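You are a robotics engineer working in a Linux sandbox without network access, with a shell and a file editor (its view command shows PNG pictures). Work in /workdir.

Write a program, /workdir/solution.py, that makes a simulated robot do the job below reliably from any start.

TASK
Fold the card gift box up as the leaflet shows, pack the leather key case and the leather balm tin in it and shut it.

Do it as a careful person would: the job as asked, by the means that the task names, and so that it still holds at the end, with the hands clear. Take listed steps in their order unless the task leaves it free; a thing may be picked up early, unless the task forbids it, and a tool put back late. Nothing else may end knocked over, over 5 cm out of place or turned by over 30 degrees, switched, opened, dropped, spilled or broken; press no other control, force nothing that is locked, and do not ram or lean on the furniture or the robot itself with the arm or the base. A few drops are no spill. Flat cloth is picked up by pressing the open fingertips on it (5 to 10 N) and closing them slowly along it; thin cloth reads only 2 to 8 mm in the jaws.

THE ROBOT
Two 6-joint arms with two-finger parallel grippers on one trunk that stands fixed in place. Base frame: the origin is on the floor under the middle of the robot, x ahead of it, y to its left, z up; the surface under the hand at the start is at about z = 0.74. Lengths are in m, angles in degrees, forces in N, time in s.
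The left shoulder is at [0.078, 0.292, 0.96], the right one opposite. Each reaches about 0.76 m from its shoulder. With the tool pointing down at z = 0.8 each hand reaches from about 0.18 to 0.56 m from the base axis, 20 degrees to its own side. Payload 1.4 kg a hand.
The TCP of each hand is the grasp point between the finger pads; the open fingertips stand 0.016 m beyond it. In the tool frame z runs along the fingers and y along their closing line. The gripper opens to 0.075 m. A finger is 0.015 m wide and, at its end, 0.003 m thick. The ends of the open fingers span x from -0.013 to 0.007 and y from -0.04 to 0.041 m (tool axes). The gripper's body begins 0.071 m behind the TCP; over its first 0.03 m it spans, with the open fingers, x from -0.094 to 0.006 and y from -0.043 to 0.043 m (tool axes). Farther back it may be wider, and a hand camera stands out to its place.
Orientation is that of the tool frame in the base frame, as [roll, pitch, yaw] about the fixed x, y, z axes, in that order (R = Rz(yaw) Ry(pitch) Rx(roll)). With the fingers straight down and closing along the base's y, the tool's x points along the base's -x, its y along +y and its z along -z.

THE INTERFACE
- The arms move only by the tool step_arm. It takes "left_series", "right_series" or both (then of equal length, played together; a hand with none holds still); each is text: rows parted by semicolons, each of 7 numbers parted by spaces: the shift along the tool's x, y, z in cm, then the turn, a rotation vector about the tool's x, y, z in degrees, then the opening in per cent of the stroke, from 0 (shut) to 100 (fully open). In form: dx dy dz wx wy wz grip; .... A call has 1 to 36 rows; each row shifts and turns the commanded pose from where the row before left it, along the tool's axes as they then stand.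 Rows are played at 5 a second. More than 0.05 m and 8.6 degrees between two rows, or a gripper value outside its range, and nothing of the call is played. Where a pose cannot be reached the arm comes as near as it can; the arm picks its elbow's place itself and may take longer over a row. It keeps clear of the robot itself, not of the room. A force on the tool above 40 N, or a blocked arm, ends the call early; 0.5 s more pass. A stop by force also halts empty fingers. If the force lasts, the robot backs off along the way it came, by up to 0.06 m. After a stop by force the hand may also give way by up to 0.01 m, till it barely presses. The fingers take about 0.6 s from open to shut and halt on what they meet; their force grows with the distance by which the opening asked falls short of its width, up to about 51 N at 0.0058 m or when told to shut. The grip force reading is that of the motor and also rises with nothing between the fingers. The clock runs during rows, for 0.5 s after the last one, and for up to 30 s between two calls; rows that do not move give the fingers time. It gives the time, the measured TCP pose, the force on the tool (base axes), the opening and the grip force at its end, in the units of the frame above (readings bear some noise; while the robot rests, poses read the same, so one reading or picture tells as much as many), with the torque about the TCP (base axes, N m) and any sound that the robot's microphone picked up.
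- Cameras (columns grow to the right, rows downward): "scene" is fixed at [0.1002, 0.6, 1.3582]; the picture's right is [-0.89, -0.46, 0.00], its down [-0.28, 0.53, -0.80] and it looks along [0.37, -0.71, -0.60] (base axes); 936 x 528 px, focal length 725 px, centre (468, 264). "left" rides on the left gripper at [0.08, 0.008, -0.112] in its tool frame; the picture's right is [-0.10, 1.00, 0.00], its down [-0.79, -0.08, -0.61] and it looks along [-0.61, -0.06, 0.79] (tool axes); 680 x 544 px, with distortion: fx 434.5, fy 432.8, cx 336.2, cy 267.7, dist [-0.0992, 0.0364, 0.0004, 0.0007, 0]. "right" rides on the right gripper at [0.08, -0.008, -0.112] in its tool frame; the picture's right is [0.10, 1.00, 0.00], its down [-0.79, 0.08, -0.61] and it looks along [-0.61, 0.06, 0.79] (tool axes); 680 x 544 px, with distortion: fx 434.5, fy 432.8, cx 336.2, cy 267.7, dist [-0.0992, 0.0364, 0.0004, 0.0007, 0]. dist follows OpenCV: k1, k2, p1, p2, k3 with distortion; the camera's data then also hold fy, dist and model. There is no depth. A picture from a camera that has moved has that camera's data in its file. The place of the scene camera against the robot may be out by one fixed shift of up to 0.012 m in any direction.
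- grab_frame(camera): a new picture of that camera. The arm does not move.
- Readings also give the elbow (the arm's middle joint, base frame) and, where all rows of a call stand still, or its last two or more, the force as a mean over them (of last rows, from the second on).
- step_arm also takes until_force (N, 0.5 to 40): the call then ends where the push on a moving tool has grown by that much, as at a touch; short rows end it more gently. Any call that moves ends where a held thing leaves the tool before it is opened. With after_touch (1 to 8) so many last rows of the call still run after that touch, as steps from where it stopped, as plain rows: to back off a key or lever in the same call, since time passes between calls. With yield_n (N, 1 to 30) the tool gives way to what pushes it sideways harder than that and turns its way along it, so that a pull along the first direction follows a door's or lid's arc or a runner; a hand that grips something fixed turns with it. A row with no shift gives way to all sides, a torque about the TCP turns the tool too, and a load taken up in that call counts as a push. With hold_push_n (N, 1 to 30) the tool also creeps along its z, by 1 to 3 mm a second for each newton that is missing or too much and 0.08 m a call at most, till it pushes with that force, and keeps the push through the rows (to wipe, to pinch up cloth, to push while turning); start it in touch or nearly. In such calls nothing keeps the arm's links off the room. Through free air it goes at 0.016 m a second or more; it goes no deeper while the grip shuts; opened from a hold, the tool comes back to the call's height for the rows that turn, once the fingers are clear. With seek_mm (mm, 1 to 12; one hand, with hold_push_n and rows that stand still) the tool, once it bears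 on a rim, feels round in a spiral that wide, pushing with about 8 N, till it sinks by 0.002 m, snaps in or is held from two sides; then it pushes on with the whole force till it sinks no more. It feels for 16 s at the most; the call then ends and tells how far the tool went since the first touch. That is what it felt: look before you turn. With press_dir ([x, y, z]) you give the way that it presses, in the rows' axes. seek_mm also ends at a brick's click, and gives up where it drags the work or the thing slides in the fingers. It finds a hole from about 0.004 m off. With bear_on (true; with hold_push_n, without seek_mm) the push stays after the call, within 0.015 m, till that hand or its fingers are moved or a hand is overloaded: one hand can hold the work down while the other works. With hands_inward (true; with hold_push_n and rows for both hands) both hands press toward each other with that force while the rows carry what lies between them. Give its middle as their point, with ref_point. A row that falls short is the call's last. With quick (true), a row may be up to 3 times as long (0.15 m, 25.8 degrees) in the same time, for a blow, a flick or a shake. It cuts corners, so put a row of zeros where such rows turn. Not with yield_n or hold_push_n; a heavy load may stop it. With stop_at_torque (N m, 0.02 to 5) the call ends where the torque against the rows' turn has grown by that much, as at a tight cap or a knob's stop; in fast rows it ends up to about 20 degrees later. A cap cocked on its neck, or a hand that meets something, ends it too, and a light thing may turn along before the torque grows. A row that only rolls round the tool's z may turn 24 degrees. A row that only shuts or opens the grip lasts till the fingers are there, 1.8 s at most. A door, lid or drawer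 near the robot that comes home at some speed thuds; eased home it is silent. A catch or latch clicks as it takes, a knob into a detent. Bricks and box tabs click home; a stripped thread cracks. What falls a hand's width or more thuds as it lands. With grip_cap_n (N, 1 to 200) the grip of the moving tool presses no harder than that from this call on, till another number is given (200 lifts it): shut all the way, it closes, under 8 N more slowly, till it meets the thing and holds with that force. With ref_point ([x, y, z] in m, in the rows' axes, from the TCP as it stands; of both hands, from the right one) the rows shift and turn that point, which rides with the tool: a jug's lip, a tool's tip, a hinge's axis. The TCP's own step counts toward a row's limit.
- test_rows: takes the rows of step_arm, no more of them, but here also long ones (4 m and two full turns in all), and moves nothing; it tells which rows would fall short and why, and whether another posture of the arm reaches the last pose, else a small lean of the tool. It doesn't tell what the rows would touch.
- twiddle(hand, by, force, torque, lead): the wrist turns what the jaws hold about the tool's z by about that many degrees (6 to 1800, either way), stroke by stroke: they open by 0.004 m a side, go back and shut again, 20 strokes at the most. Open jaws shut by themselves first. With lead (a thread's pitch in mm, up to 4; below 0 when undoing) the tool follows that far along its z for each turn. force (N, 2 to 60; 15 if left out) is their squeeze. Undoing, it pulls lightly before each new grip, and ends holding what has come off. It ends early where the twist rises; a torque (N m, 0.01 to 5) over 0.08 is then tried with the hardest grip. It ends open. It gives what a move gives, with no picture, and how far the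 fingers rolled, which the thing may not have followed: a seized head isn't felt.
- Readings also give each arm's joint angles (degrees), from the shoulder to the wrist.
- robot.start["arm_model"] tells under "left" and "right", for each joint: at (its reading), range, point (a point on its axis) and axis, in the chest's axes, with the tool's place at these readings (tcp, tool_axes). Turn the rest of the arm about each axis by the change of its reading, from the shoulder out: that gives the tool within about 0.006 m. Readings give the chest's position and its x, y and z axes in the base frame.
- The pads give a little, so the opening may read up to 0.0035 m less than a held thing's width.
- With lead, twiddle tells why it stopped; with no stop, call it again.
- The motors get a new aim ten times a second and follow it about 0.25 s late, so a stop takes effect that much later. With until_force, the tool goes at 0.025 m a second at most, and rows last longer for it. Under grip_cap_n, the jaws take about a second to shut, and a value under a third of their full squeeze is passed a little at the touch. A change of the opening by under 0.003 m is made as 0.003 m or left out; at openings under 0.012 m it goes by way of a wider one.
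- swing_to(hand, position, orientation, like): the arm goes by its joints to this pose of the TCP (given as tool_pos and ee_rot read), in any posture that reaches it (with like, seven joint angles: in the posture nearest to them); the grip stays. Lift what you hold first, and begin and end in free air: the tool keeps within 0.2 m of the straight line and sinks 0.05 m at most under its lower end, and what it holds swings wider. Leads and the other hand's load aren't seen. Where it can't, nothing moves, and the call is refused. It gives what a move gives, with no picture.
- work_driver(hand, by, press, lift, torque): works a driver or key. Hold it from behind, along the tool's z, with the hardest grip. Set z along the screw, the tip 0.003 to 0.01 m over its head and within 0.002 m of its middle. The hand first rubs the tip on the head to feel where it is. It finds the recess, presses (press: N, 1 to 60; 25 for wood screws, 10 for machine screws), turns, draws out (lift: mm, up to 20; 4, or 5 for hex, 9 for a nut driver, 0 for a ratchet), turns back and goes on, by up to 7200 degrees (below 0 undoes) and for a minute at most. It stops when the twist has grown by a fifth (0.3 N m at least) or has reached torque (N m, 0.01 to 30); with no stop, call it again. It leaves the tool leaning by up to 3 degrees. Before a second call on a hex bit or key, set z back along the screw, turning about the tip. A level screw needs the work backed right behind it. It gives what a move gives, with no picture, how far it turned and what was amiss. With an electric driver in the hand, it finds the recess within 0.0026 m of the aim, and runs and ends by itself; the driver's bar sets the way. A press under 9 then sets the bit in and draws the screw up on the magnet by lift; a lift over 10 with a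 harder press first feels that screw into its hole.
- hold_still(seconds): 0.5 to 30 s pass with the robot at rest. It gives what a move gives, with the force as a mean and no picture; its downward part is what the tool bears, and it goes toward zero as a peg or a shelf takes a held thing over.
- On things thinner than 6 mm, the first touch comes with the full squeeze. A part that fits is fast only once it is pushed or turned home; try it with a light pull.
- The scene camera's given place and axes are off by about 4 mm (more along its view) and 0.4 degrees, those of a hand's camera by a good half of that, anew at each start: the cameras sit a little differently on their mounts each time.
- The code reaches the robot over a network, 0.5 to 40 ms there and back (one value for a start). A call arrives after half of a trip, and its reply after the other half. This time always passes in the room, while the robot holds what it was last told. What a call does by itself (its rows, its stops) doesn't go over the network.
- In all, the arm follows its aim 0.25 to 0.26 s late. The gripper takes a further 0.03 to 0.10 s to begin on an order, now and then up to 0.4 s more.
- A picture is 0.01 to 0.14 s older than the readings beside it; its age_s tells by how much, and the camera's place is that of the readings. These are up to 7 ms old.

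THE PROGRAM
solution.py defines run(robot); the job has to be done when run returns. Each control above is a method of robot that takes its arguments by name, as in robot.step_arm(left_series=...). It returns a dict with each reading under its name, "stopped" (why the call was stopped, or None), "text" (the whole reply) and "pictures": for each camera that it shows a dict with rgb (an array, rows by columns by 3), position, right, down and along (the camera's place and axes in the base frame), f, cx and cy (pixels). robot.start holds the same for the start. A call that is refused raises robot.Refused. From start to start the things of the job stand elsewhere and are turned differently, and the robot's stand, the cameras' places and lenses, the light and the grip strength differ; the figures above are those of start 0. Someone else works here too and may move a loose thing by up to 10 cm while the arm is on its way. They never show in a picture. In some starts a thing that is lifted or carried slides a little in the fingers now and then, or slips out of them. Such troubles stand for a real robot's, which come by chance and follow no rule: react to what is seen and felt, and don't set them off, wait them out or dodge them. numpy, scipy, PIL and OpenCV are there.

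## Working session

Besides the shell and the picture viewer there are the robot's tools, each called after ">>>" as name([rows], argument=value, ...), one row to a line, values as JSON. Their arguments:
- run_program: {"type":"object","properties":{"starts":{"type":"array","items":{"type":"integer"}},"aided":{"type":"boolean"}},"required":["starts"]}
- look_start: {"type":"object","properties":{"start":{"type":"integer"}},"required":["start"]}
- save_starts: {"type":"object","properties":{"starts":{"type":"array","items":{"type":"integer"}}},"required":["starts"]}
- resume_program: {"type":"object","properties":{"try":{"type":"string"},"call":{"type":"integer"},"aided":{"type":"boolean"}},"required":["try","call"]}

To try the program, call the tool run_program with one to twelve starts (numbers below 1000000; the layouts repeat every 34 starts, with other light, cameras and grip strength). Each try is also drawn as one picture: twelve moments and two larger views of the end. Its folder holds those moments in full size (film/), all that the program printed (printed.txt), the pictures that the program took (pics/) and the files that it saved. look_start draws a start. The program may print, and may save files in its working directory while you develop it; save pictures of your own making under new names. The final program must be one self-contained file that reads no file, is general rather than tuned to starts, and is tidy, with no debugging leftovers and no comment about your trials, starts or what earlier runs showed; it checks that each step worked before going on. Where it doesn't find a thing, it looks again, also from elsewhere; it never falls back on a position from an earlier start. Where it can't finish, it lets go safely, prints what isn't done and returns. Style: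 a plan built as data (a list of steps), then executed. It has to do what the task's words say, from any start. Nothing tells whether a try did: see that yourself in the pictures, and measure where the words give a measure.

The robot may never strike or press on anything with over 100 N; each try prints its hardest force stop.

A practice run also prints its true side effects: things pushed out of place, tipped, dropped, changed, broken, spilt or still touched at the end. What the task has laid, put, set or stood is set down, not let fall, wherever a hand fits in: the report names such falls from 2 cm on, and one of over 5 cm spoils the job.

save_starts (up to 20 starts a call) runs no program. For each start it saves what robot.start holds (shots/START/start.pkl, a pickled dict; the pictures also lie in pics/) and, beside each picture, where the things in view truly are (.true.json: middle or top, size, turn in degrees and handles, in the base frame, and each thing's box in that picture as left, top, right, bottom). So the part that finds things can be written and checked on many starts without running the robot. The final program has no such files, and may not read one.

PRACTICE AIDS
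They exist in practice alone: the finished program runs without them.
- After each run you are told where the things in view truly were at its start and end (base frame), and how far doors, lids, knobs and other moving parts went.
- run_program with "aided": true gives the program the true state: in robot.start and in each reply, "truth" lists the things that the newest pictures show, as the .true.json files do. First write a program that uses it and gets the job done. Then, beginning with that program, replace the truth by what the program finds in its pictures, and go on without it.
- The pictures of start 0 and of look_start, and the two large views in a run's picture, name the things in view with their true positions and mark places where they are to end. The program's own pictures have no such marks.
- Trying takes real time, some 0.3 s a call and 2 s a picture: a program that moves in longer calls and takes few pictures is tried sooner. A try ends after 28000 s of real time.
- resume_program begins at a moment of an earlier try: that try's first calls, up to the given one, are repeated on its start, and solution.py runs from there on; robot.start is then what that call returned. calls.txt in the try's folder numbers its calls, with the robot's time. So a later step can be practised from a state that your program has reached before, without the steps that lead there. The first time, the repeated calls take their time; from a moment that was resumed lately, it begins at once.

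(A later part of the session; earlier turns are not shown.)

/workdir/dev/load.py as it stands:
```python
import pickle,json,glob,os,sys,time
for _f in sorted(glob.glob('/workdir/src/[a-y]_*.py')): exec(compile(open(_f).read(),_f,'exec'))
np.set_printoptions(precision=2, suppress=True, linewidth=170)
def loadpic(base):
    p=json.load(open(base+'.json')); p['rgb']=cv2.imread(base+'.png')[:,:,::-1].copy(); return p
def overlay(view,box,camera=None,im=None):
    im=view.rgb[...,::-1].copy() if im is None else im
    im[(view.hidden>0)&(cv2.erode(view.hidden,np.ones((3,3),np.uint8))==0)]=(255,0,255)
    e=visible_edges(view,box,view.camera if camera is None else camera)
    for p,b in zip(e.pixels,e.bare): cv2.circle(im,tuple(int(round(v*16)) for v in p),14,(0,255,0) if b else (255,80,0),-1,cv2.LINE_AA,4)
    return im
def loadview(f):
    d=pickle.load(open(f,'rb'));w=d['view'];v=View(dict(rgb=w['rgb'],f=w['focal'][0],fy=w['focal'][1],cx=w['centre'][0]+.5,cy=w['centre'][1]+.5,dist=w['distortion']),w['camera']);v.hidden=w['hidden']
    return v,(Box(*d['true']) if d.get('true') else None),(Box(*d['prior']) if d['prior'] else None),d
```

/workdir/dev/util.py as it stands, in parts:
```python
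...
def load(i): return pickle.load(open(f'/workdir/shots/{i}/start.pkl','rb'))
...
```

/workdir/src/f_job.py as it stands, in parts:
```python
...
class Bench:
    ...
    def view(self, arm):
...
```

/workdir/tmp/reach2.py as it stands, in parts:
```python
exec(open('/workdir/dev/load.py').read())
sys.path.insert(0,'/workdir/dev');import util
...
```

>>> run_program(starts=[1,23,26,27], aided=true)

```text
start 1: the program ran to its end; ended at 232 s after 123 calls; force stops 1, the hardest at 40 N; side effects: none; picture: runs/048_start1/film.png
truly, at the start (base frame, m): card gift box middle [0.355, -0.043, 0.741], turned 174.0 degrees; leather key case middle [0.516, 0.162, 0.75], turned -24.0 degrees; card gift box inside top [0.355, -0.044, 0.743], turned 174.0 degrees; leather balm tin middle [0.388, 0.188, 0.75], turned -76.0 degrees; card gift box right side middle [0.244, -0.031, 0.741], turned to -0.0 degrees (shut 90.0, open 0.0); card gift box right back ear middle [0.235, -0.122, 0.741], turned to 0.0 degrees (shut 90.0, open 0.0); card gift box right front ear middle [0.254, 0.061, 0.741], turned to -0.0 degrees (shut 90.0, open 0.0); card gift box back wall middle [0.346, -0.135, 0.741], turned to -0.0 degrees (shut 90.0, open 0.0); card gift box front wall middle [0.365, 0.049, 0.741], turned to -0.0 degrees (shut 90.0, open 0.0); card gift box wall top middle [0.368, 0.078, 0.741], turned to -0.0 degrees (shut 90.0, open 0.0); card gift box right lid wing middle [0.236, -0.213, 0.741], turned to 0.0 degrees (shut 90.0, open 0.0); card gift box lid middle [0.337, -0.221, 0.741], turned to -0.0 degrees (shut 90.0, open 0.0); card gift box inner wall middle [0.371, 0.106, 0.741], turned to -0.0 degrees (shut 90.0, open 0.0);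 card gift box left side middle [0.467, -0.054, 0.741], turned to -0.0 degrees (shut 90.0, open 0.0); card gift box left back ear middle [0.457, -0.146, 0.741], turned to 0.0 degrees (shut 90.0, open 0.0); card gift box left front ear middle [0.477, 0.038, 0.741], turned to -0.0 degrees (shut 90.0, open 0.0)
truly, at the end (base frame, m): card gift box middle [0.396, -0.025, 0.742], turned 151.0 degrees; leather key case middle [0.442, 0.373, 0.75], turned 5.0 degrees; card gift box inside top [0.395, -0.027, 0.743], turned 151.0 degrees; card gift box lid flap middle [0.269, -0.254, 0.742], turned to 0.0 degrees (shut 90.0, open 0.0); card gift box left lid wing middle [0.395, -0.234, 0.742], turned to 0.1 degrees (shut 90.0, open 0.0); card gift box lid middle [0.309, -0.182, 0.742], turned to 0.0 degrees (shut 90.0, open 0.0); card gift box right lid wing middle [0.219, -0.136, 0.742], turned to 0.4 degrees (shut 90.0, open 0.0); card gift box left back ear middle [0.431, -0.15, 0.767], turned to -1.0 degrees (shut 90.0, open 0.0); card gift box right front ear middle [0.343, 0.11, 0.742], turned to 0.7 degrees (shut 90.0, open 0.0); card gift box back wall middle [0.351, -0.106, 0.742], turned to -0.1 degrees (shut 90.0, open 0.0)
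truly, parts that move: card gift box right side turns from 90 (shut) to 0 (open) degrees: -0 at the start, -0.1 to 0.7 on the way, -0.1 at the end; card gift box right back ear turns from 90 (shut) to 0 (open) degrees: 0 at the start, 0 to 0.9 on the way, 0.8 at the end; card gift box right front ear turns from 90 (shut) to 0 (open) degrees: -0 at the start, -0 to 0.7 on the way, 0.7 at the end; card gift box back wall turns from 90 (shut) to 0 (open) degrees: -0 at the start, -0.1 to 0.3 on the way, -0.1 at the end; card gift box front wall turns from 90 (shut) to 0 (open) degrees: -0 at the start, -0 to 0.4 on the way, 0 at the end; card gift box wall top turns from 90 (shut) to 0 (open) degrees: -0 at the start, -0.1 to -0 on the way, -0 at the end; card gift box right lid wing turns from 90 (shut) to 0 (open) degrees: 0 at the start, 0 to 0.4 on the way, 0.4 at the end; card gift box lid turns from 90 (shut) to 0 (open) degrees: -0 at the start, -0.1 to -0 on the way, 0 at the end
Trying to fold the other side up: the side+ has not come up
Trying to fold the other side up: the robot stopped early (stopped in row 5 (right hand): the force on the tool passed its limit at 40 N (the readings are from after the stop); the commanded pose is now the measured one)

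start 23: the program ran to its end; ended at 171 s after 101 calls; force stops 0; side effects: none; picture: runs/048_start23/film.png
truly, at the start (base frame, m): card gift box middle [0.363, -0.088, 0.741], turned 9.0 degrees; leather key case middle [0.464, 0.281, 0.75], turned -162.0 degrees; card gift box inside top [0.363, -0.086, 0.743], turned 9.0 degrees; leather balm tin middle [0.325, 0.278, 0.75], turned -61.0 degrees; card gift box left side middle [0.252, -0.106, 0.741], turned to -0.0 degrees (shut 90.0, open 0.0); card gift box back wall middle [0.348, 0.003, 0.741], turned to -0.0 degrees (shut 90.0, open 0.0); card gift box front wall middle [0.378, -0.179, 0.741], turned to -0.0 degrees (shut 90.0, open 0.0); card gift box left back ear middle [0.237, -0.016, 0.741], turned to 0.0 degrees (shut 90.0, open 0.0); card gift box left front ear middle [0.268, -0.198, 0.741], turned to -0.0 degrees (shut 90.0, open 0.0); card gift box wall top middle [0.383, -0.208, 0.741], turned to -0.0 degrees (shut 90.0, open 0.0); card gift box right side middle [0.474, -0.07, 0.741], turned to -0.0 degrees (shut 90.0, open 0.0); card gift box inner wall middle [0.387, -0.236, 0.741], turned to -0.0 degrees (shut 90.0, open 0.0); card gift box right back ear middle [0.458, 0.021, 0.741], turned to 0.0 degrees (shut 90.0, open 0.0); card gift box lid middle [0.334, 0.089, 0.741], turned to -0.0 degrees (shut 90.0, open 0.0); card gift box right front ear middle [0.489, -0.161, 0.741], turned to -0.0 degrees (shut 90.0, open 0.0); card gift box left lid wing middle [0.234, 0.075, 0.741], turned to 0.0 degrees (shut 90.0, open 0.0)
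truly, at the end (base frame, m): card gift box middle [0.357, -0.09, 0.741], turned 8.0 degrees; leather key case middle [0.451, 0.369, 0.75], turned -180.0 degrees; card gift box inside top [0.356, -0.089, 0.743], turned 8.0 degrees; leather balm tin middle [0.347, 0.371, 0.75], turned -61.0 degrees; card gift box left front ear middle [0.259, -0.198, 0.742], turned to 0.3 degrees (shut 90.0, open 0.0); card gift box inner wall middle [0.378, -0.238, 0.742], turned to -0.0 degrees (shut 90.0, open 0.0); card gift box wall top middle [0.374, -0.21, 0.742], turned to -0.0 degrees (shut 90.0, open 0.0); card gift box lid flap middle [0.318, 0.169, 0.741], turned to 0.0 degrees (shut 90.0, open 0.0); card gift box front wall middle [0.37, -0.182, 0.742], turned to 0.2 degrees (shut 90.0, open 0.0); card gift box left side middle [0.246, -0.107, 0.742], turned to 0.2 degrees (shut 90.0, open 0.0); card gift box right front ear middle [0.479, -0.166, 0.752], turned to -0.0 degrees (shut 90.0, open 0.0); card gift box lid middle [0.33, 0.087, 0.742], turned to -0.0 degrees (shut 90.0, open 0.0); card gift box left lid wing middle [0.23, 0.075, 0.742], turned to 0.1 degrees (shut 90.0, open 0.0)
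truly, parts that move: card gift box left side turns from 90 (shut) to 0 (open) degrees: -0 at the start, -0 to 0.2 on the way, 0.2 at the end; card gift box back wall turns from 90 (shut) to 0 (open) degrees: -0 at the start, -0 to 0.2 on the way, 0 at the end; card gift box front wall turns from 90 (shut) to 0 (open) degrees: -0 at the start, -0 to 0.4 on the way, 0.2 at the end; card gift box left back ear turns from 90 (shut) to 0 (open) degrees: 0 at the start, 0 to 0.1 on the way, 0.1 at the end; card gift box left front ear turns from 90 (shut) to 0 (open) degrees: -0 at the start, -0 to 0.3 on the way, 0.3 at the end; card gift box wall top turns from 90 (shut) to 0 (open) degrees: -0 at the start, -0 to -0 on the way, -0 at the end; card gift box right side turns from 90 (shut) to 0 (open) degrees: -0 at the start, -0 to 49.7 on the way, 24.4 at the end; card gift box inner wall turns from 90 (shut) to 0 (open) degrees: -0 at the start, -0 to -0 on the way, -0 at the end
Trying to fold one side up: the robot stopped early (stopped in row 3 (left hand): the arm was blocked (hand on something outside); the commanded pose is now the measured one)
Trying to fold one side up: the robot stopped early (stopped in row 3 (left hand): the arm was blocked; the commanded pose is now the measured one)

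start 26: the program ran to its end; ended at 217 s after 116 calls; force stops 0; side effects: none; picture: runs/048_start26/film.png
truly, at the start (base frame, m): card gift box middle [0.467, -0.198, 0.741], turned -12.0 degrees; leather key case middle [0.637, 0.137, 0.75], turned -71.0 degrees; card gift box inside top [0.468, -0.196, 0.743], turned -12.0 degrees; leather balm tin middle [0.533, 0.134, 0.75], turned -120.0 degrees; card gift box left side middle [0.358, -0.174, 0.741], turned to -0.0 degrees (shut 90.0, open 0.0); card gift box left back ear middle [0.377, -0.085, 0.741], turned to 0.0 degrees (shut 90.0, open 0.0); card gift box left front ear middle [0.339, -0.265, 0.741], turned to -0.0 degrees (shut 90.0, open 0.0); card gift box back wall middle [0.487, -0.107, 0.741], turned to -0.0 degrees (shut 90.0, open 0.0); card gift box front wall middle [0.448, -0.288, 0.741], turned to -0.0 degrees (shut 90.0, open 0.0); card gift box wall top middle [0.442, -0.316, 0.741], turned to -0.0 degrees (shut 90.0, open 0.0); card gift box left lid wing middle [0.406, 0.002, 0.741], turned to 0.0 degrees (shut 90.0, open 0.0); card gift box inner wall middle [0.436, -0.344, 0.741], turned to -0.0 degrees (shut 90.0, open 0.0); card gift box lid middle [0.505, -0.022, 0.741], turned to -0.0 degrees (shut 90.0, open 0.0); card gift box right side middle [0.577, -0.221, 0.741], turned to -0.0 degrees (shut 90.0, open 0.0); card gift box right back ear middle [0.596, -0.131, 0.741], turned to 0.0 degrees (shut 90.0, open 0.0); card gift box right front ear middle [0.558, -0.311, 0.741], turned to -0.0 degrees (shut 90.0, open 0.0)
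truly, at the end (base frame, m): card gift box middle [0.467, -0.198, 0.741], turned -12.0 degrees; leather key case middle [0.491, 0.366, 0.75], turned -4.0 degrees; card gift box inside top [0.467, -0.196, 0.743], turned -12.0 degrees; leather balm tin middle [0.388, 0.373, 0.75], turned -122.0 degrees; card gift box left front ear middle [0.338, -0.266, 0.742], turned to 0.1 degrees (shut 90.0, open 0.0); card gift box inner wall middle [0.436, -0.345, 0.742], turned to -0.0 degrees (shut 90.0, open 0.0); card gift box wall top middle [0.442, -0.317, 0.742], turned to -0.0 degrees (shut 90.0, open 0.0); card gift box front wall middle [0.448, -0.288, 0.742], turned to 0.2 degrees (shut 90.0, open 0.0); card gift box left side middle [0.357, -0.175, 0.742], turned to 0.1 degrees (shut 90.0, open 0.0); card gift box right front ear middle [0.555, -0.311, 0.753], turned to 0.0 degrees (shut 90.0, open 0.0)
truly, parts that move: card gift box left side turns from 90 (shut) to 0 (open) degrees: -0 at the start, -0 to 0.1 on the way, 0.1 at the end; card gift box left back ear turns from 90 (shut) to 0 (open) degrees: 0 at the start, 0 to 0.1 on the way, 0.1 at the end; card gift box left front ear turns from 90 (shut) to 0 (open) degrees: -0 at the start, -0 to 0.1 on the way, 0.1 at the end; card gift box back wall turns from 90 (shut) to 0 (open) degrees: -0 at the start, -0 to 0.1 on the way, -0 at the end; card gift box front wall turns from 90 (shut) to 0 (open) degrees: -0 at the start, -0 to 0.2 on the way, 0.2 at the end; card gift box wall top turns from 90 (shut) to 0 (open) degrees: -0 at the start, -0 to -0 on the way, -0 at the end; card gift box left lid wing turns from 90 (shut) to 0 (open) degrees: 0 at the start, 0 to 0 on the way, -0 at the end; card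 gift box inner wall turns from 90 (shut) to 0 (open) degrees: -0 at the start, -0 to -0 on the way, -0 at the end
Trying to put the balm tin aside: the balm tin is not between the fingers
Trying to fold one side up: the robot stopped early (stopped in row 3 (right hand): the arm was blocked (hand on something outside); the commanded pose is now the measured one)
Trying to fold one side up: the robot stopped early (stopped in row 3 (right hand): the arm was blocked (hand on something outside); the commanded pose is now the measured one)

start 27: the program ran to its end; ended at 311 s after 151 calls; force stops 0; side effects: order box on the floor; picture: runs/048_start27/film.png
truly, at the start (base frame, m): card gift box middle [0.52, -0.066, 0.741], turned 163.0 degrees; leather key case middle [0.639, 0.24, 0.75], turned 111.0 degrees; card gift box inside top [0.519, -0.067, 0.743], turned 163.0 degrees; leather balm tin middle [0.544, 0.222, 0.75], turned -114.0 degrees; card gift box lid flap middle [0.446, -0.317, 0.741], turned to 0.0 degrees (shut 90.0, open 0.0); card gift box right lid wing middle [0.371, -0.212, 0.741], turned to 0.0 degrees (shut 90.0, open 0.0); card gift box lid middle [0.469, -0.238, 0.741], turned to -0.0 degrees (shut 90.0, open 0.0); card gift box left lid wing middle [0.565, -0.269, 0.741], turned to 0.0 degrees (shut 90.0, open 0.0); card gift box right back ear middle [0.386, -0.122, 0.741], turned to 0.0 degrees (shut 90.0, open 0.0); card gift box back wall middle [0.494, -0.154, 0.741], turned to -0.0 degrees (shut 90.0, open 0.0)
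truly, at the end (base frame, m): card gift box middle [0.526, 0.146, 0.072], turned 170.0 degrees; leather key case middle [0.541, 0.367, 0.75], turned 172.0 degrees; leather balm tin middle [0.43, 0.371, 0.75], turned 67.0 degrees
truly, parts that move: card gift box lid flap turns from 90 (shut) to 0 (open) degrees: 0 at the start, 0 to 0 on the way, 0 at the end; card gift box right lid wing turns from 90 (shut) to 0 (open) degrees: 0 at the start, 0 to 0 on the way, 0 at the end; card gift box lid turns from 90 (shut) to 0 (open) degrees: -0 at the start, -0.2 to 0.3 on the way, -0.1 at the end; card gift box left lid wing turns from 90 (shut) to 0 (open) degrees: 0 at the start, 0 to 0.3 on the way, 0.3 at the end; card gift box right back ear turns from 90 (shut) to 0 (open) degrees: 0 at the start, 0 to 0.1 on the way, 0.1 at the end; card gift box back wall turns from 90 (shut) to 0 (open) degrees: -0 at the start, -0.3 to 0.3 on the way, 0 at the end; card gift box right front ear turns from 90 (shut) to 0 (open) degrees: -0 at the start, -0 to 0.9 on the way, 0.9 at the end; card gift box right side turns from 90 (shut) to 0 (open) degrees: -0 at the start, -0 to 0.4 on the way, 0.4 at the end
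Trying to fold one side up: the robot stopped early (stopped in row 3 (right hand): the arm was blocked (hand on something outside); the commanded pose is now the measured one)
Trying to fold the other side up: the side+ has not come up
Trying to fold the other side up: the box does not show as it should
```

```bash
cd /workdir; python3 dev/brief.py 048
```

```text
== 048_start1
find the blank, the leaflet and the things @0 t=0: <5 miss 0.72> <18 miss 1.21> 
put the balm tin aside @43 t=65: <0.74 [-1 4] 0 z750> <0.72 [-3 7] 0 z750> 
put the key case aside @55 t=91: <0.69 [-3 5] 0 z750> <0.65 [-6 6] -0 z750> 
fold one side up @65 t=110: <look86 m0.001 s-=116 err[-17 1] -0.2 true s-=81> s-=81 fe-=-1 be-=-1
fold the other side up @86 t=157: <look91 m0.059 s+=23 err[-14 -7] 6.6 true s+=1> 
    PRINT Trying to fold the other side up: the side+ has not come up 
    PRINT Trying to fold the other side up: the robot stopped early (stopped in row 5 (right hand): the force on the tool passed its limit at 40 N (the readings are from after the stop); the com 
    GAVE UP fold the other side up s-=81
== 048_start23
find the blank, the leaflet and the things @0 t=0: <6 miss 1.08> <22 miss 1.23> 
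put the balm tin aside @43 t=65: <0.82 [1 1] 0 z750> <0.82 [0 4] 0 z750> 
put the key case aside @54 t=88: <0.71 [0 3] -0 z750> <0.71 [0 3] 1 z750> 
fold one side up @65 t=106: 
    PRINT Trying to fold one side up: the robot stopped early (stopped in row 3 (left hand): the arm was blocked (hand on something outside); the commanded pose is now the measured one) 
    PRINT Trying to fold one side up: the robot stopped early (stopped in row 3 (left hand): the arm was blocked; the commanded pose is now the measured one) 
    GAVE UP fold one side up s+=24
== 048_start26
find the blank, the leaflet and the things @0 t=0: <6 miss 1.24> <22 miss 1.35> 
put the balm tin aside @43 t=68: <0.77 [-4 3] -0 z750> 
    PRINT Trying to put the balm tin aside: the balm tin is not between the fingers <0.50 [-9 1] -0 z750> <0.79 [-8 3] -0 z750> 
put the key case aside @68 t=122: <0.72 [-6 5] -1 z750> <0.73 [-7 5] -0 z750> 
fold one side up @80 t=145: 
    PRINT Trying to fold one side up: the robot stopped early (stopped in row 3 (right hand): the arm was blocked (hand on something outside); the commanded pose is now the measured one) 
    PRINT Trying to fold one side up: the robot stopped early (stopped in row 3 (right hand): the arm was blocked (hand on something outside); the commanded pose is now the measured one) 
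    GAVE UP fold one side up s+=26
== 048_start27
find the blank, the leaflet and the things @0 t=0: <6 miss 1.67> <22 miss 1.64> 
put the balm tin aside @43 t=68: <0.80 [-4 5] -0 z750> <0.82 [-5 6] -0 z750> 
put the key case aside @53 t=98: <0.66 [-5 7] 0 z750> <0.63 [-8 8] -1 z750> 
fold one side up @64 t=117: 
    PRINT Trying to fold one side up: the robot stopped early (stopped in row 3 (right hand): the arm was blocked (hand on something outside); the commanded pose is now the measured one) s-=81 fe-=-1 be-=-1
fold the other side up @110 t=218: (thud) 
    PRINT Trying to fold the other side up: the side+ has not come up <look139 m0.000 s+=0 s-=87 err[223 664] -18.6 true s+=0 s-=80> 
    PRINT Trying to fold the other side up: the box does not show as it should 
    GAVE UP fold the other side up s-=81
```

```bash
cd /workdir; python3 dev/brief.py 048_start23 "fold one"; python3 dev/brief.py 048_start26 "balm tin aside" | head -12;  python3 dev/brief.py 048_start26 "fold one" | head -14; python3 dev/brief.py 048_start27 "fold one" "front ears"
```

```text
== 048_start23
STEP fold one side up call 65 t=106 01:47:51
 chose grip:2 L (180, 20, 0) room 14
 67 look L m0.000 s7097 359 -84 10 s+=-0 | err [0 2] 0.0 s+=-0 m0.000 
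 chose grip:2 L (180, 20, 0) room 17
 68 prise:14 L[110 4 3] a[2 -2 5] F[-6 7 1] g74.5/0 | 359 -87 10 
 72 prise:18 L[107 6 -6] a[4 -4 8] F[-1 2 26] g74.5/0 | 359 -87 10 
 73 prise:20 L[101 7 -6] a[5 -4 8] F[3 -1 24] g62.8/14 | 360 -87 10 
 74 prise:27 L[99 8 0] a[8 -5 9] F[4 -3 22] g62.2/10 | 360 -87 10 s+=14 
 75 prise:27 L[95 7 6] a[9 -4 8] F[2 0 22] g60.5/9 | 360 -87 10 s+=28 
 76 prise:27 L[101 5 10] a[5 -3 9] F[2 -1 18] g48.8/6 | 357 -87 10 s+=33 
 STOP 77 stopped in row 3 (left hand): the arm was blocked (hand on something outside)
 77 prise:27 L[94 3 10] a[-1 -1 0] F[1 -2 0] g15.8/0 | 358 -86 10 s+=12 
PRINT Trying to fold one side up: the robot stopped early (stopped in row 3 (left hand): the arm was blocked (hand on something outside))
 78 withdraw:10 L[100 3 17] a[-5 0 -7] F[0 1 2] g40.5/0 | 357 -87 9 
 81 withdraw:10 R[-184 -335 207] a[0 0 0] F[0 0 0] g75.0/0 | 356 -87 10 
 84 look L m0.000 s5409 356 -86 9 s+=12 s-=1 | err [1 1] -0.1 s+=12 s-=0 m0.000 
 chose grip:2 L (180, 20, 0) room 18
 86 look L m0.000 s7162 354 -85 9 s+=11 | err [-1 2] -0.1 s+=12 m0.000 
 chose grip:2 L (180, 20, 0) room 22
 87 prise:14 L[109 3 12] a[1 -1 1] F[0 0 1] g75.0/0 | 356 -87 9 
 91 prise:18 L[105 5 -6] a[5 -3 8] F[0 0 24] g75.0/0 | 356 -87 9 
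 92 prise:20 L[99 5 -6] a[4 -4 8] F[5 -3 24] g63.8/11 | 357 -87 10 
 93 prise:27 L[96 6 1] a[7 -4 8] F[2 -2 23] g62.2/11 | 357 -87 10 s+=28 
 94 prise:27 L[93 5 6] a[9 -4 8] F[2 -2 22] g60.0/8 | 357 -87 10 s+=41 
 95 prise:27 L[96 3 11] a[6 -2 8] F[0 1 19] g52.2/5 | 354 -87 9 s+=50 
 STOP 96 stopped in row 3 (left hand): the arm was blocked
 96 prise:27 L[103 1 23] a[-1 -1 0] F[0 -1 0] g43.5/0 | 354 -89 9 s+=24 
PRINT Trying to fold one side up: the robot stopped early (stopped in row 3 (left hand): the arm was blocked)
 97 withdraw:10 L[105 2 27] a[-2 -1 -3] F[0 1 1] g68.5/0 | 353 -89 9 
 100 withdraw:10 R[-176 -336 207] a[0 0 0] F[1 -1 1] g75.0/0 | 353 -89 9 
GAVE UP fold one side up

== 048_start26
STEP put the balm tin aside call 43 t=68 01:46:58
 45 find balm tin 0.77 [526 138] 0 err [-4 3] -0 z750
 chose put_aside:21 L ((210, 0, 0), 0) room 17
 46 take:2 L[-12 338 31] a[4 2 8] F[3 0 -2] g74.9/0 | 462 -196 348 
 50 take:4 L[-11 338 -3] a[4 2 6] F[-13 1 2] g74.9/0 | 462 -196 348 
 51 take:6 L[-12 337 -3] a[3 4 6] F[0 0 0] g0.8/0 | 462 -197 348 
PRINT Trying to put the balm tin aside: the balm tin is not between the fingers
 52 withdraw:10 L[-6 339 61] a[-4 -2 -2] F[-13 0 1] g0.8/0 | 462 -196 348 
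 54 withdraw:10 R[-184 -300 214] a[2 -2 1] F[2 -1 1] g74.9/0 | 462 -197 348 
 56 look L m0.000 s4755 462 -197 348 | err [1 0] 0.0 m0.000 
 58 find balm tin 0.50 [554 190] 0 err [-9 1] -0 z750
== 048_start26
STEP fold one side up call 80 t=145 01:48:44
 chose grip:2 R (0, 10, 25) room 19
 83 look R m0.000 s8085 461 -197 348 s+=-0 | err [0 -1] 0.0 s+=-0 m0.000 
 chose grip:2 R (0, 10, 25) room 22
 84 prise:14 R[110 -26 7] a[1 0 0] F[1 1 1] g74.9/0 | 462 -197 348 
 88 prise:18 R[107 -28 -6] a[4 2 7] F[3 1 24] g74.9/0 | 462 -197 348 
 89 prise:20 R[101 -27 -6] a[4 1 7] F[6 2 24] g65.7/11 | 463 -197 348 
 90 prise:27 R[97 -27 1] a[7 1 8] F[4 1 24] g64.6/14 | 463 -197 348 s+=16 
 91 prise:27 R[95 -28 6] a[7 2 8] F[2 -1 23] g58.9/8 | 463 -197 348 s+=28 
 STOP 92 stopped in row 3 (right hand): the arm was blocked (hand on something outside)
 92 prise:27 R[104 -27 16] a[0 1 0] F[3 1 0] g35.7/0 | 462 -197 348 s+=12 
PRINT Trying to fold one side up: the robot stopped early (stopped in row 3 (right hand): the arm was blocked (hand on something outside))
 93 withdraw:10 L[-370 580 208] a[-1 0 0] F[0 0 0] g74.9/0 | 462 -197 348 
== 048_start27
STEP fold one side up call 64 t=117 01:48:14
 chose drag:3 R ((0, 90), -161, 0) room 30
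 66 drag:7 R[11 91 2] a[23 15 -1] F[-7 -3 11] g74.9/0 | 484 -66 162 
 67 drag:10 R[12 91 2] a[22 15 -1] F[-6 -3 11] g74.9/0 | 459 -66 162 
 68 drag:12 R[10 91 33] a[3 0 0] F[2 2 -1] g74.9/0 | 459 -66 162 
 70 look R m0.000 s5131 459 -67 162 | err [0 0] 0.1 m0.000 
 chose grip:2 R (0, 20, 25) room 23
 72 look R m0.000 s5030 458 -66 162 s-=1 | err [1 0] -0.2 s-=0 m0.000 
 chose grip:2 R (0, 20, 25) room 23
 73 prise:14 R[-110 25 6] a[0 0 2] F[-7 -5 0] g74.9/0 | 459 -66 162 
 77 prise:18 R[-107 31 -3] a[-3 -6 4] F[4 2 26] g74.9/0 | 459 -66 162 
 78 prise:20 R[-101 31 -3] a[-2 -5 5] F[-4 -1 24] g62.9/11 | 462 -67 162 
 79 prise:27 R[-98 32 3] a[-5 -6 5] F[-4 0 26] g62.2/16 | 462 -67 162 s-=14 
 80 prise:27 R[-95 31 8] a[-7 -5 6] F[-2 1 25] g61.0/10 | 462 -67 162 s-=27 
 81 prise:27 R[-97 30 14] a[-4 -5 5] F[-2 -1 14] g52.8/1 | 459 -66 162 s-=37 
 STOP 82 stopped in row 3 (right hand): the arm was blocked (hand on something outside)
 82 prise:27 R[-93 29 10] a[1 -1 0] F[-1 -2 -2] g11.5/0 | 459 -66 162 s-=14 
PRINT Trying to fold one side up: the robot stopped early (stopped in row 3 (right hand): the arm was blocked (hand on something outside))
 83 withdraw:10 L[377 -419 209] a[1 0 0] F[1 1 -1] g74.9/0 | 459 -66 162 
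 85 withdraw:10 R[-88 28 6] a[-2 -1 2] F[0 1 0] g0.0/0 | 459 -66 162 
 89 look L m0.000 s3989 459 -65 162 s+=1 s-=14 | err [0 -1] -0.3 s+=0 s-=14 m0.000 
 chose grip:2 R (0, 20, 25) room 23
 92 look R m0.000 s5057 457 -67 162 s-=14 | err [1 2] -0.3 s-=14 m0.000 
 chose grip:2 R (0, 20, 25) room 23
 93 prise:14 R[-108 27 14] a[-1 0 2] F[0 0 0] g74.6/0 | 459 -66 162 
 97 prise:18 R[-105 31 -3] a[-4 -4 5] F[2 2 26] g74.4/0 | 459 -66 162 
 98 prise:20 R[-99 31 -3] a[-3 -4 4] F[-3 -1 25] g62.4/13 | 461 -67 162 
 99 prise:27 R[-97 32 3] a[-6 -5 5] F[-2 0 25] g60.7/12 | 461 -67 162 s-=29 
 100 prise:27 R[-93 32 8] a[-8 -5 6] F[-1 1 23] g58.3/9 | 461 -67 162 s-=42 
 101 prise:27 R[-97 30 13] a[-5 -3 6] F[0 3 19] g49.9/6 | 458 -66 162 s-=50 
 102 prise:27 R[-97 29 15] a[-3 -2 9] F[-1 1 16] g46.1/8 | 456 -65 162 s-=57 
 104 prise:33 R[-117 28 2] a[-4 -1 2] F[4 3 17] g65.0/0 | 456 -65 162 s-=24 
 105 stand_up:9 R[-89 28 30] a[1 1 -2] F[4 4 4] g4.1/6 | 458 -63 162 s-=85 
 106 overbend:7 R[-61 27 14] a[4 2 -3] F[-2 0 6] g9.1/3 | 461 -63 161 s-=137 fe-=-3 be-=-3 
 108 overbend:12 R[-87 30 69] a[0 1 -2] F[0 -1 -1] g45.4/0 | 461 -62 162 s-=81 fe-=-1 be-=-1 
 110 look R m0.000 s4450 460 -64 162 s-=84 | err [0 2] 0.1 s-=81 m0.000 
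STEP fold the other side up call 110 t=218 01:51:19
 111 take_wall:2 R[-86 36 29] a[-3 1 1] F[1 1 1] g2.2/57 | 459 -61 162 s-=87 
 112 carry_box:7 R[-88 37 29] a[-2 -1 1] F[6 9 2] g2.2/57 | 473 -19 150 
 113 let_go:1 R[-90 44 74] a[-2 1 0] F[8 9 -2] g45.4/0 | 473 -18 150 s-=81 
 chose grip:2 R (180, 20, -25) room 17
 115 look R m0.000 s4954 471 -21 150 s+=-0 | err [1 3] 0.2 s+=0 m0.000 
 chose grip:2 R (180, 20, -25) room 23
 116 prise:14 R[112 31 6] a[0 -2 1] F[-1 -5 -1] g74.9/0 | 473 -18 150 
 120 prise:18 R[101 34 -5] a[-3 -9 6] F[3 2 28] g74.6/0 | 458 -18 148 tilt35
 TEXT 121 heard: thud
 121 prise:20 R[193 230 -66] a[-49 -68 68] F[1 0 0] g28.6/0 | 536 145 170 tilt28
 122 prise:27 R[183 226 -59] a[-34 -66 67] F[5 4 2] g0.0/20 | 536 145 170 tilt28
 123 prise:27 R[169 223 -57] a[-21 -63 69] F[2 3 1] g0.0/23 | 536 145 170 tilt28
 124 prise:27 R[175 222 -49] a[-29 -61 66] F[12 5 10] g0.0/23 | 536 145 170 tilt28
 125 prise:27 R[180 221 -39] a[-37 -59 60] F[16 4 12] g0.0/22 | 536 145 170 tilt28
 127 prise:33 R[185 197 -39] a[-30 -39 42] F[-2 -2 -1] g65.0/0 | 536 145 170 tilt28
 128 stand_up:9 R[133 178 11] a[-8 -9 16] F[1 2 -2] g0.0/42 | 536 145 170 tilt28
PRINT Trying to fold the other side up: the side+ has not come up
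 129 withdraw:10 L[355 -247 208] a[1 0 0] F[1 1 0] g74.9/0 | 536 145 170 tilt28
 130 withdraw:10 R[142 207 107] a[0 -1 -2] F[-1 -2 -3] g0.0/42 | 536 145 170 tilt28
 133 look L m0.000 s-0 233 95 153 s+=1 s-=91 | err [290 103] -16.8 s+=0 s-=80 m3.253 
 136 look R m0.000 s-1 214 124 151 s+=0 s-=35 | err [314 77] -19.2 s+=0 s-=80 m1.865 
 139 look L m0.000 s0 200 -470 151 s+=0 s-=87 | err [223 664] -18.6 s+=0 s-=80 m3.654 
 142 look R m0.000 s-4 223 85 150 s+=1 s-=65 | err [298 114] -20.1 s+=0 s-=80 m1.329 
 145 look L m0.000 s-4 282 76 149 s+=2 s-=81 | err [238 112] -21.1 s+=0 s-=80 m2.223 
 148 look R m0.000 s-0 224 7 153 s+=6 s-=91 | err [283 191] -16.9 s+=0 s-=80 m2.979 
PRINT Trying to fold the other side up: the box does not show as it should
 149 withdraw:10 L[356 -246 207] a[0 0 0] F[0 -1 1] g74.9/0 | 536 145 170 tilt28
 150 withdraw:10 R[145 189 219] a[1 -1 0] F[0 0 0] g74.6/0 | 536 145 170 tilt28
GAVE UP fold the other side up
```

```bash
cd /workdir; python3 dev/brief.py 048_start1 "fold one" "front ears" | grep -v "prise:2[0-9]\|withdraw"; cat > dev/show.py <<'E'
"""show.py out.png view.pkl...: pictures with the true box's edges."""
exec(open('/workdir/dev/load.py').read())
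ims=[]
for f in sys.argv[2:]:
    v,t,p,d=loadview(f);im=overlay(v,t or p);cv2.putText(im,f[5:].replace('views/',''),(5,20),0,.6,(255,255,255),2);ims.append(im)
while len(ims)%2 and len(ims)>1: ims.append(ims[0]*0)
cv2.imwrite(sys.argv[1],np.vstack([np.hstack(ims[i:i+2]) for i in range(0,len(ims),2)]))
E
python3 dev/show.py /tmp/a.png runs/048_start1/views/086.pkl runs/048_start1/views/091.pkl
```

```text
== 048_start1
STEP fold one side up call 65 t=110 01:48:05
 chose grip:2 R (0, 10, 0) room 23
 68 look R m0.000 s4824 359 -49 174 s-=-0 | err [0 2] -0.2 s-=-0 m0.000 
 chose grip:2 R (0, 10, 0) room 22
 69 prise:14 R[-112 3 6] a[0 -1 1] F[-1 -1 1] g74.9/0 | 359 -47 174 
 73 prise:18 R[-109 5 -3] a[-2 -3 4] F[2 2 25] g74.9/0 | 359 -47 174 
 80 prise:33 R[-119 4 1] a[-3 -2 2] F[2 2 15] g65.0/0 | 356 -46 174 s-=12 
 81 stand_up:9 R[-88 5 41] a[-2 -2 -15] F[0 0 10] g2.3/58 | 355 -46 174 s-=88 
 82 overbend:7 R[-55 4 22] a[6 1 -3] F[-2 0 7] g6.8/3 | 358 -44 174 s-=138 fe-=-4 be-=-4 
 84 overbend:12 R[-91 4 68] a[0 1 -1] F[5 4 -2] g44.8/0 | 357 -43 174 s-=81 fe-=-1 be-=-1 
 86 look R m0.001 s3433 373 -46 174 s-=116 | err [-17 1] -0.2 s-=81 m0.000 
STEP fold the other side up call 86 t=157 01:49:35
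 87 take_wall:2 R[-75 2 28] a[4 1 -1] F[1 1 1] g1.9/58 | 376 -45 175 s-=115 tilt1
 88 carry_box:7 R[-74 1 25] a[-3 0 2] F[2 6 2] g1.9/58 | 397 -19 151 
 89 let_go:1 R[-59 -2 68] a[0 2 0] F[0 3 -1] g44.8/0 | 395 -18 151 s-=81 
 chose grip:2 R (180, 10, 0) room 26
 91 look R m0.059 s5025 410 -18 158 s+=23 | err [-14 -7] 6.6 s+=1 m0.000 
 chose grip:2 R (180, 20, 0) room 23
 92 prise:14 R[93 6 25] a[0 -1 1] F[0 0 2] g74.9/0 | 395 -18 151 
 96 prise:18 R[98 14 -3] a[-5 -9 5] F[-1 1 28] g74.5/0 | 395 -18 151 
 103 prise:33 R[95 8 4] a[6 -3 -1] F[-3 -3 14] g65.4/0 | 391 -17 151 
 104 stand_up:9 R[80 9 12] a[-3 -14 15] F[0 1 -1] g0.0/42 | 396 -27 152 
PRINT Trying to fold the other side up: the side+ has not come up
 109 look L m0.000 s5343 397 -26 152 s+=1 s-=84 | err [-1 -1] 0.3 s+=0 s-=81 m0.000 
 chose grip:2 R (180, 10, 0) room 25
 112 look R m0.000 s4693 395 -28 152 s+=1 | err [0 1] 0.1 s+=0 m0.000 
 chose grip:2 R (180, 10, 0) room 26
 113 prise:14 R[112 3 4] a[0 -2 2] F[0 0 1] g74.5/0 | 396 -27 152 
 117 prise:18 R[113 6 -1] a[-2 -4 1] F[0 -1 26] g74.5/0 | 396 -27 152 
 STOP 118 stopped in row 5 (right hand): the force on the tool passed its limit at 40 N (the readings are from after the stop); the commanded pose is now the me
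PRINT Trying to fold the other side up: the robot stopped early (stopped in row 5 (right hand): the force on the tool passed its limit at 40 N (the readings are
GAVE UP fold the other side up
```

View /tmp/a.png

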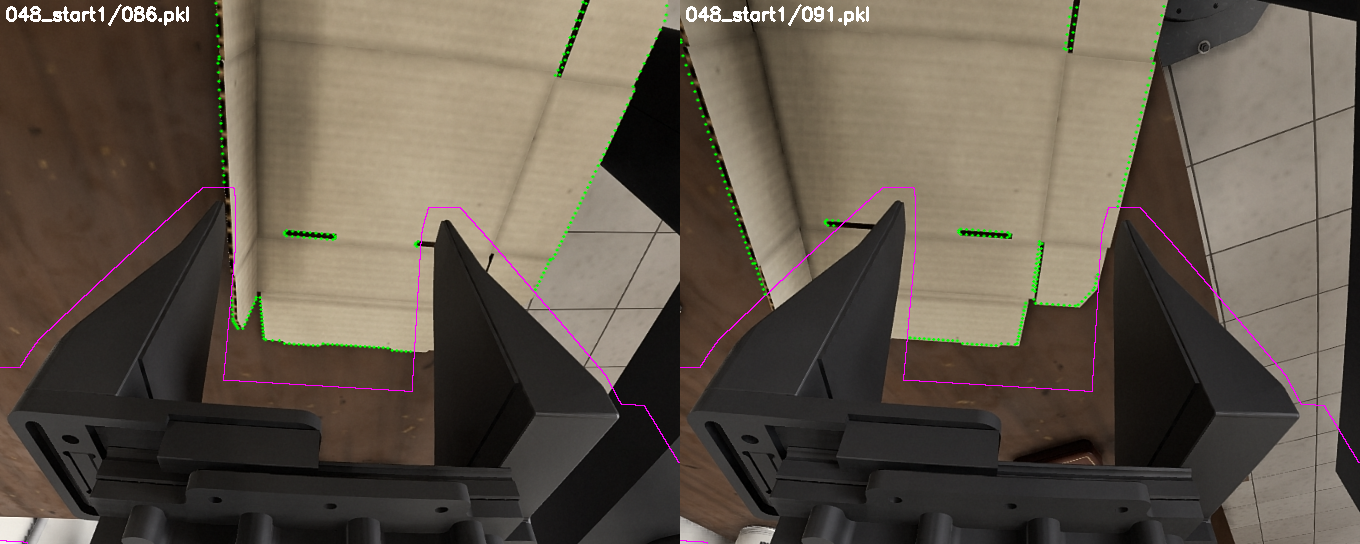

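```bash
cd /workdir; ls; ls src dev; wc -l src/*.py
```

```text
__pycache__
dev
pics
runs
shots
solution.py
src
start0
tmp
dev:
all.py
box0.py
brief.py
col.py
dry.sh
e1.py
e2.py
e3.py
e4.py
e5.py
e6.py
e7.py
fake.py
k.py
kin.py
last.sh
lib0.py
load.py
mk.sh
rt0.py
show.py
util.py
vis0.py
vis1.py
x1.py
x10.py
x11.py
x12.py
x13.py
x14.py
x2.py
x20.py
x21.py
x3.py
x4.py
x5.py
x6.py
x7.py
x8.py
x9.py

src:
a_geo.py
b_arm.py
c_box.py
d_see.py
e_find.py
f_job.py
g_meet.py
h_job.py
z_dev.py
   109 src/a_geo.py
   286 src/b_arm.py
    82 src/c_box.py
   252 src/d_see.py
   196 src/e_find.py
   282 src/f_job.py
   135 src/g_meet.py
   662 src/h_job.py
   127 src/z_dev.py
  2131 total
```

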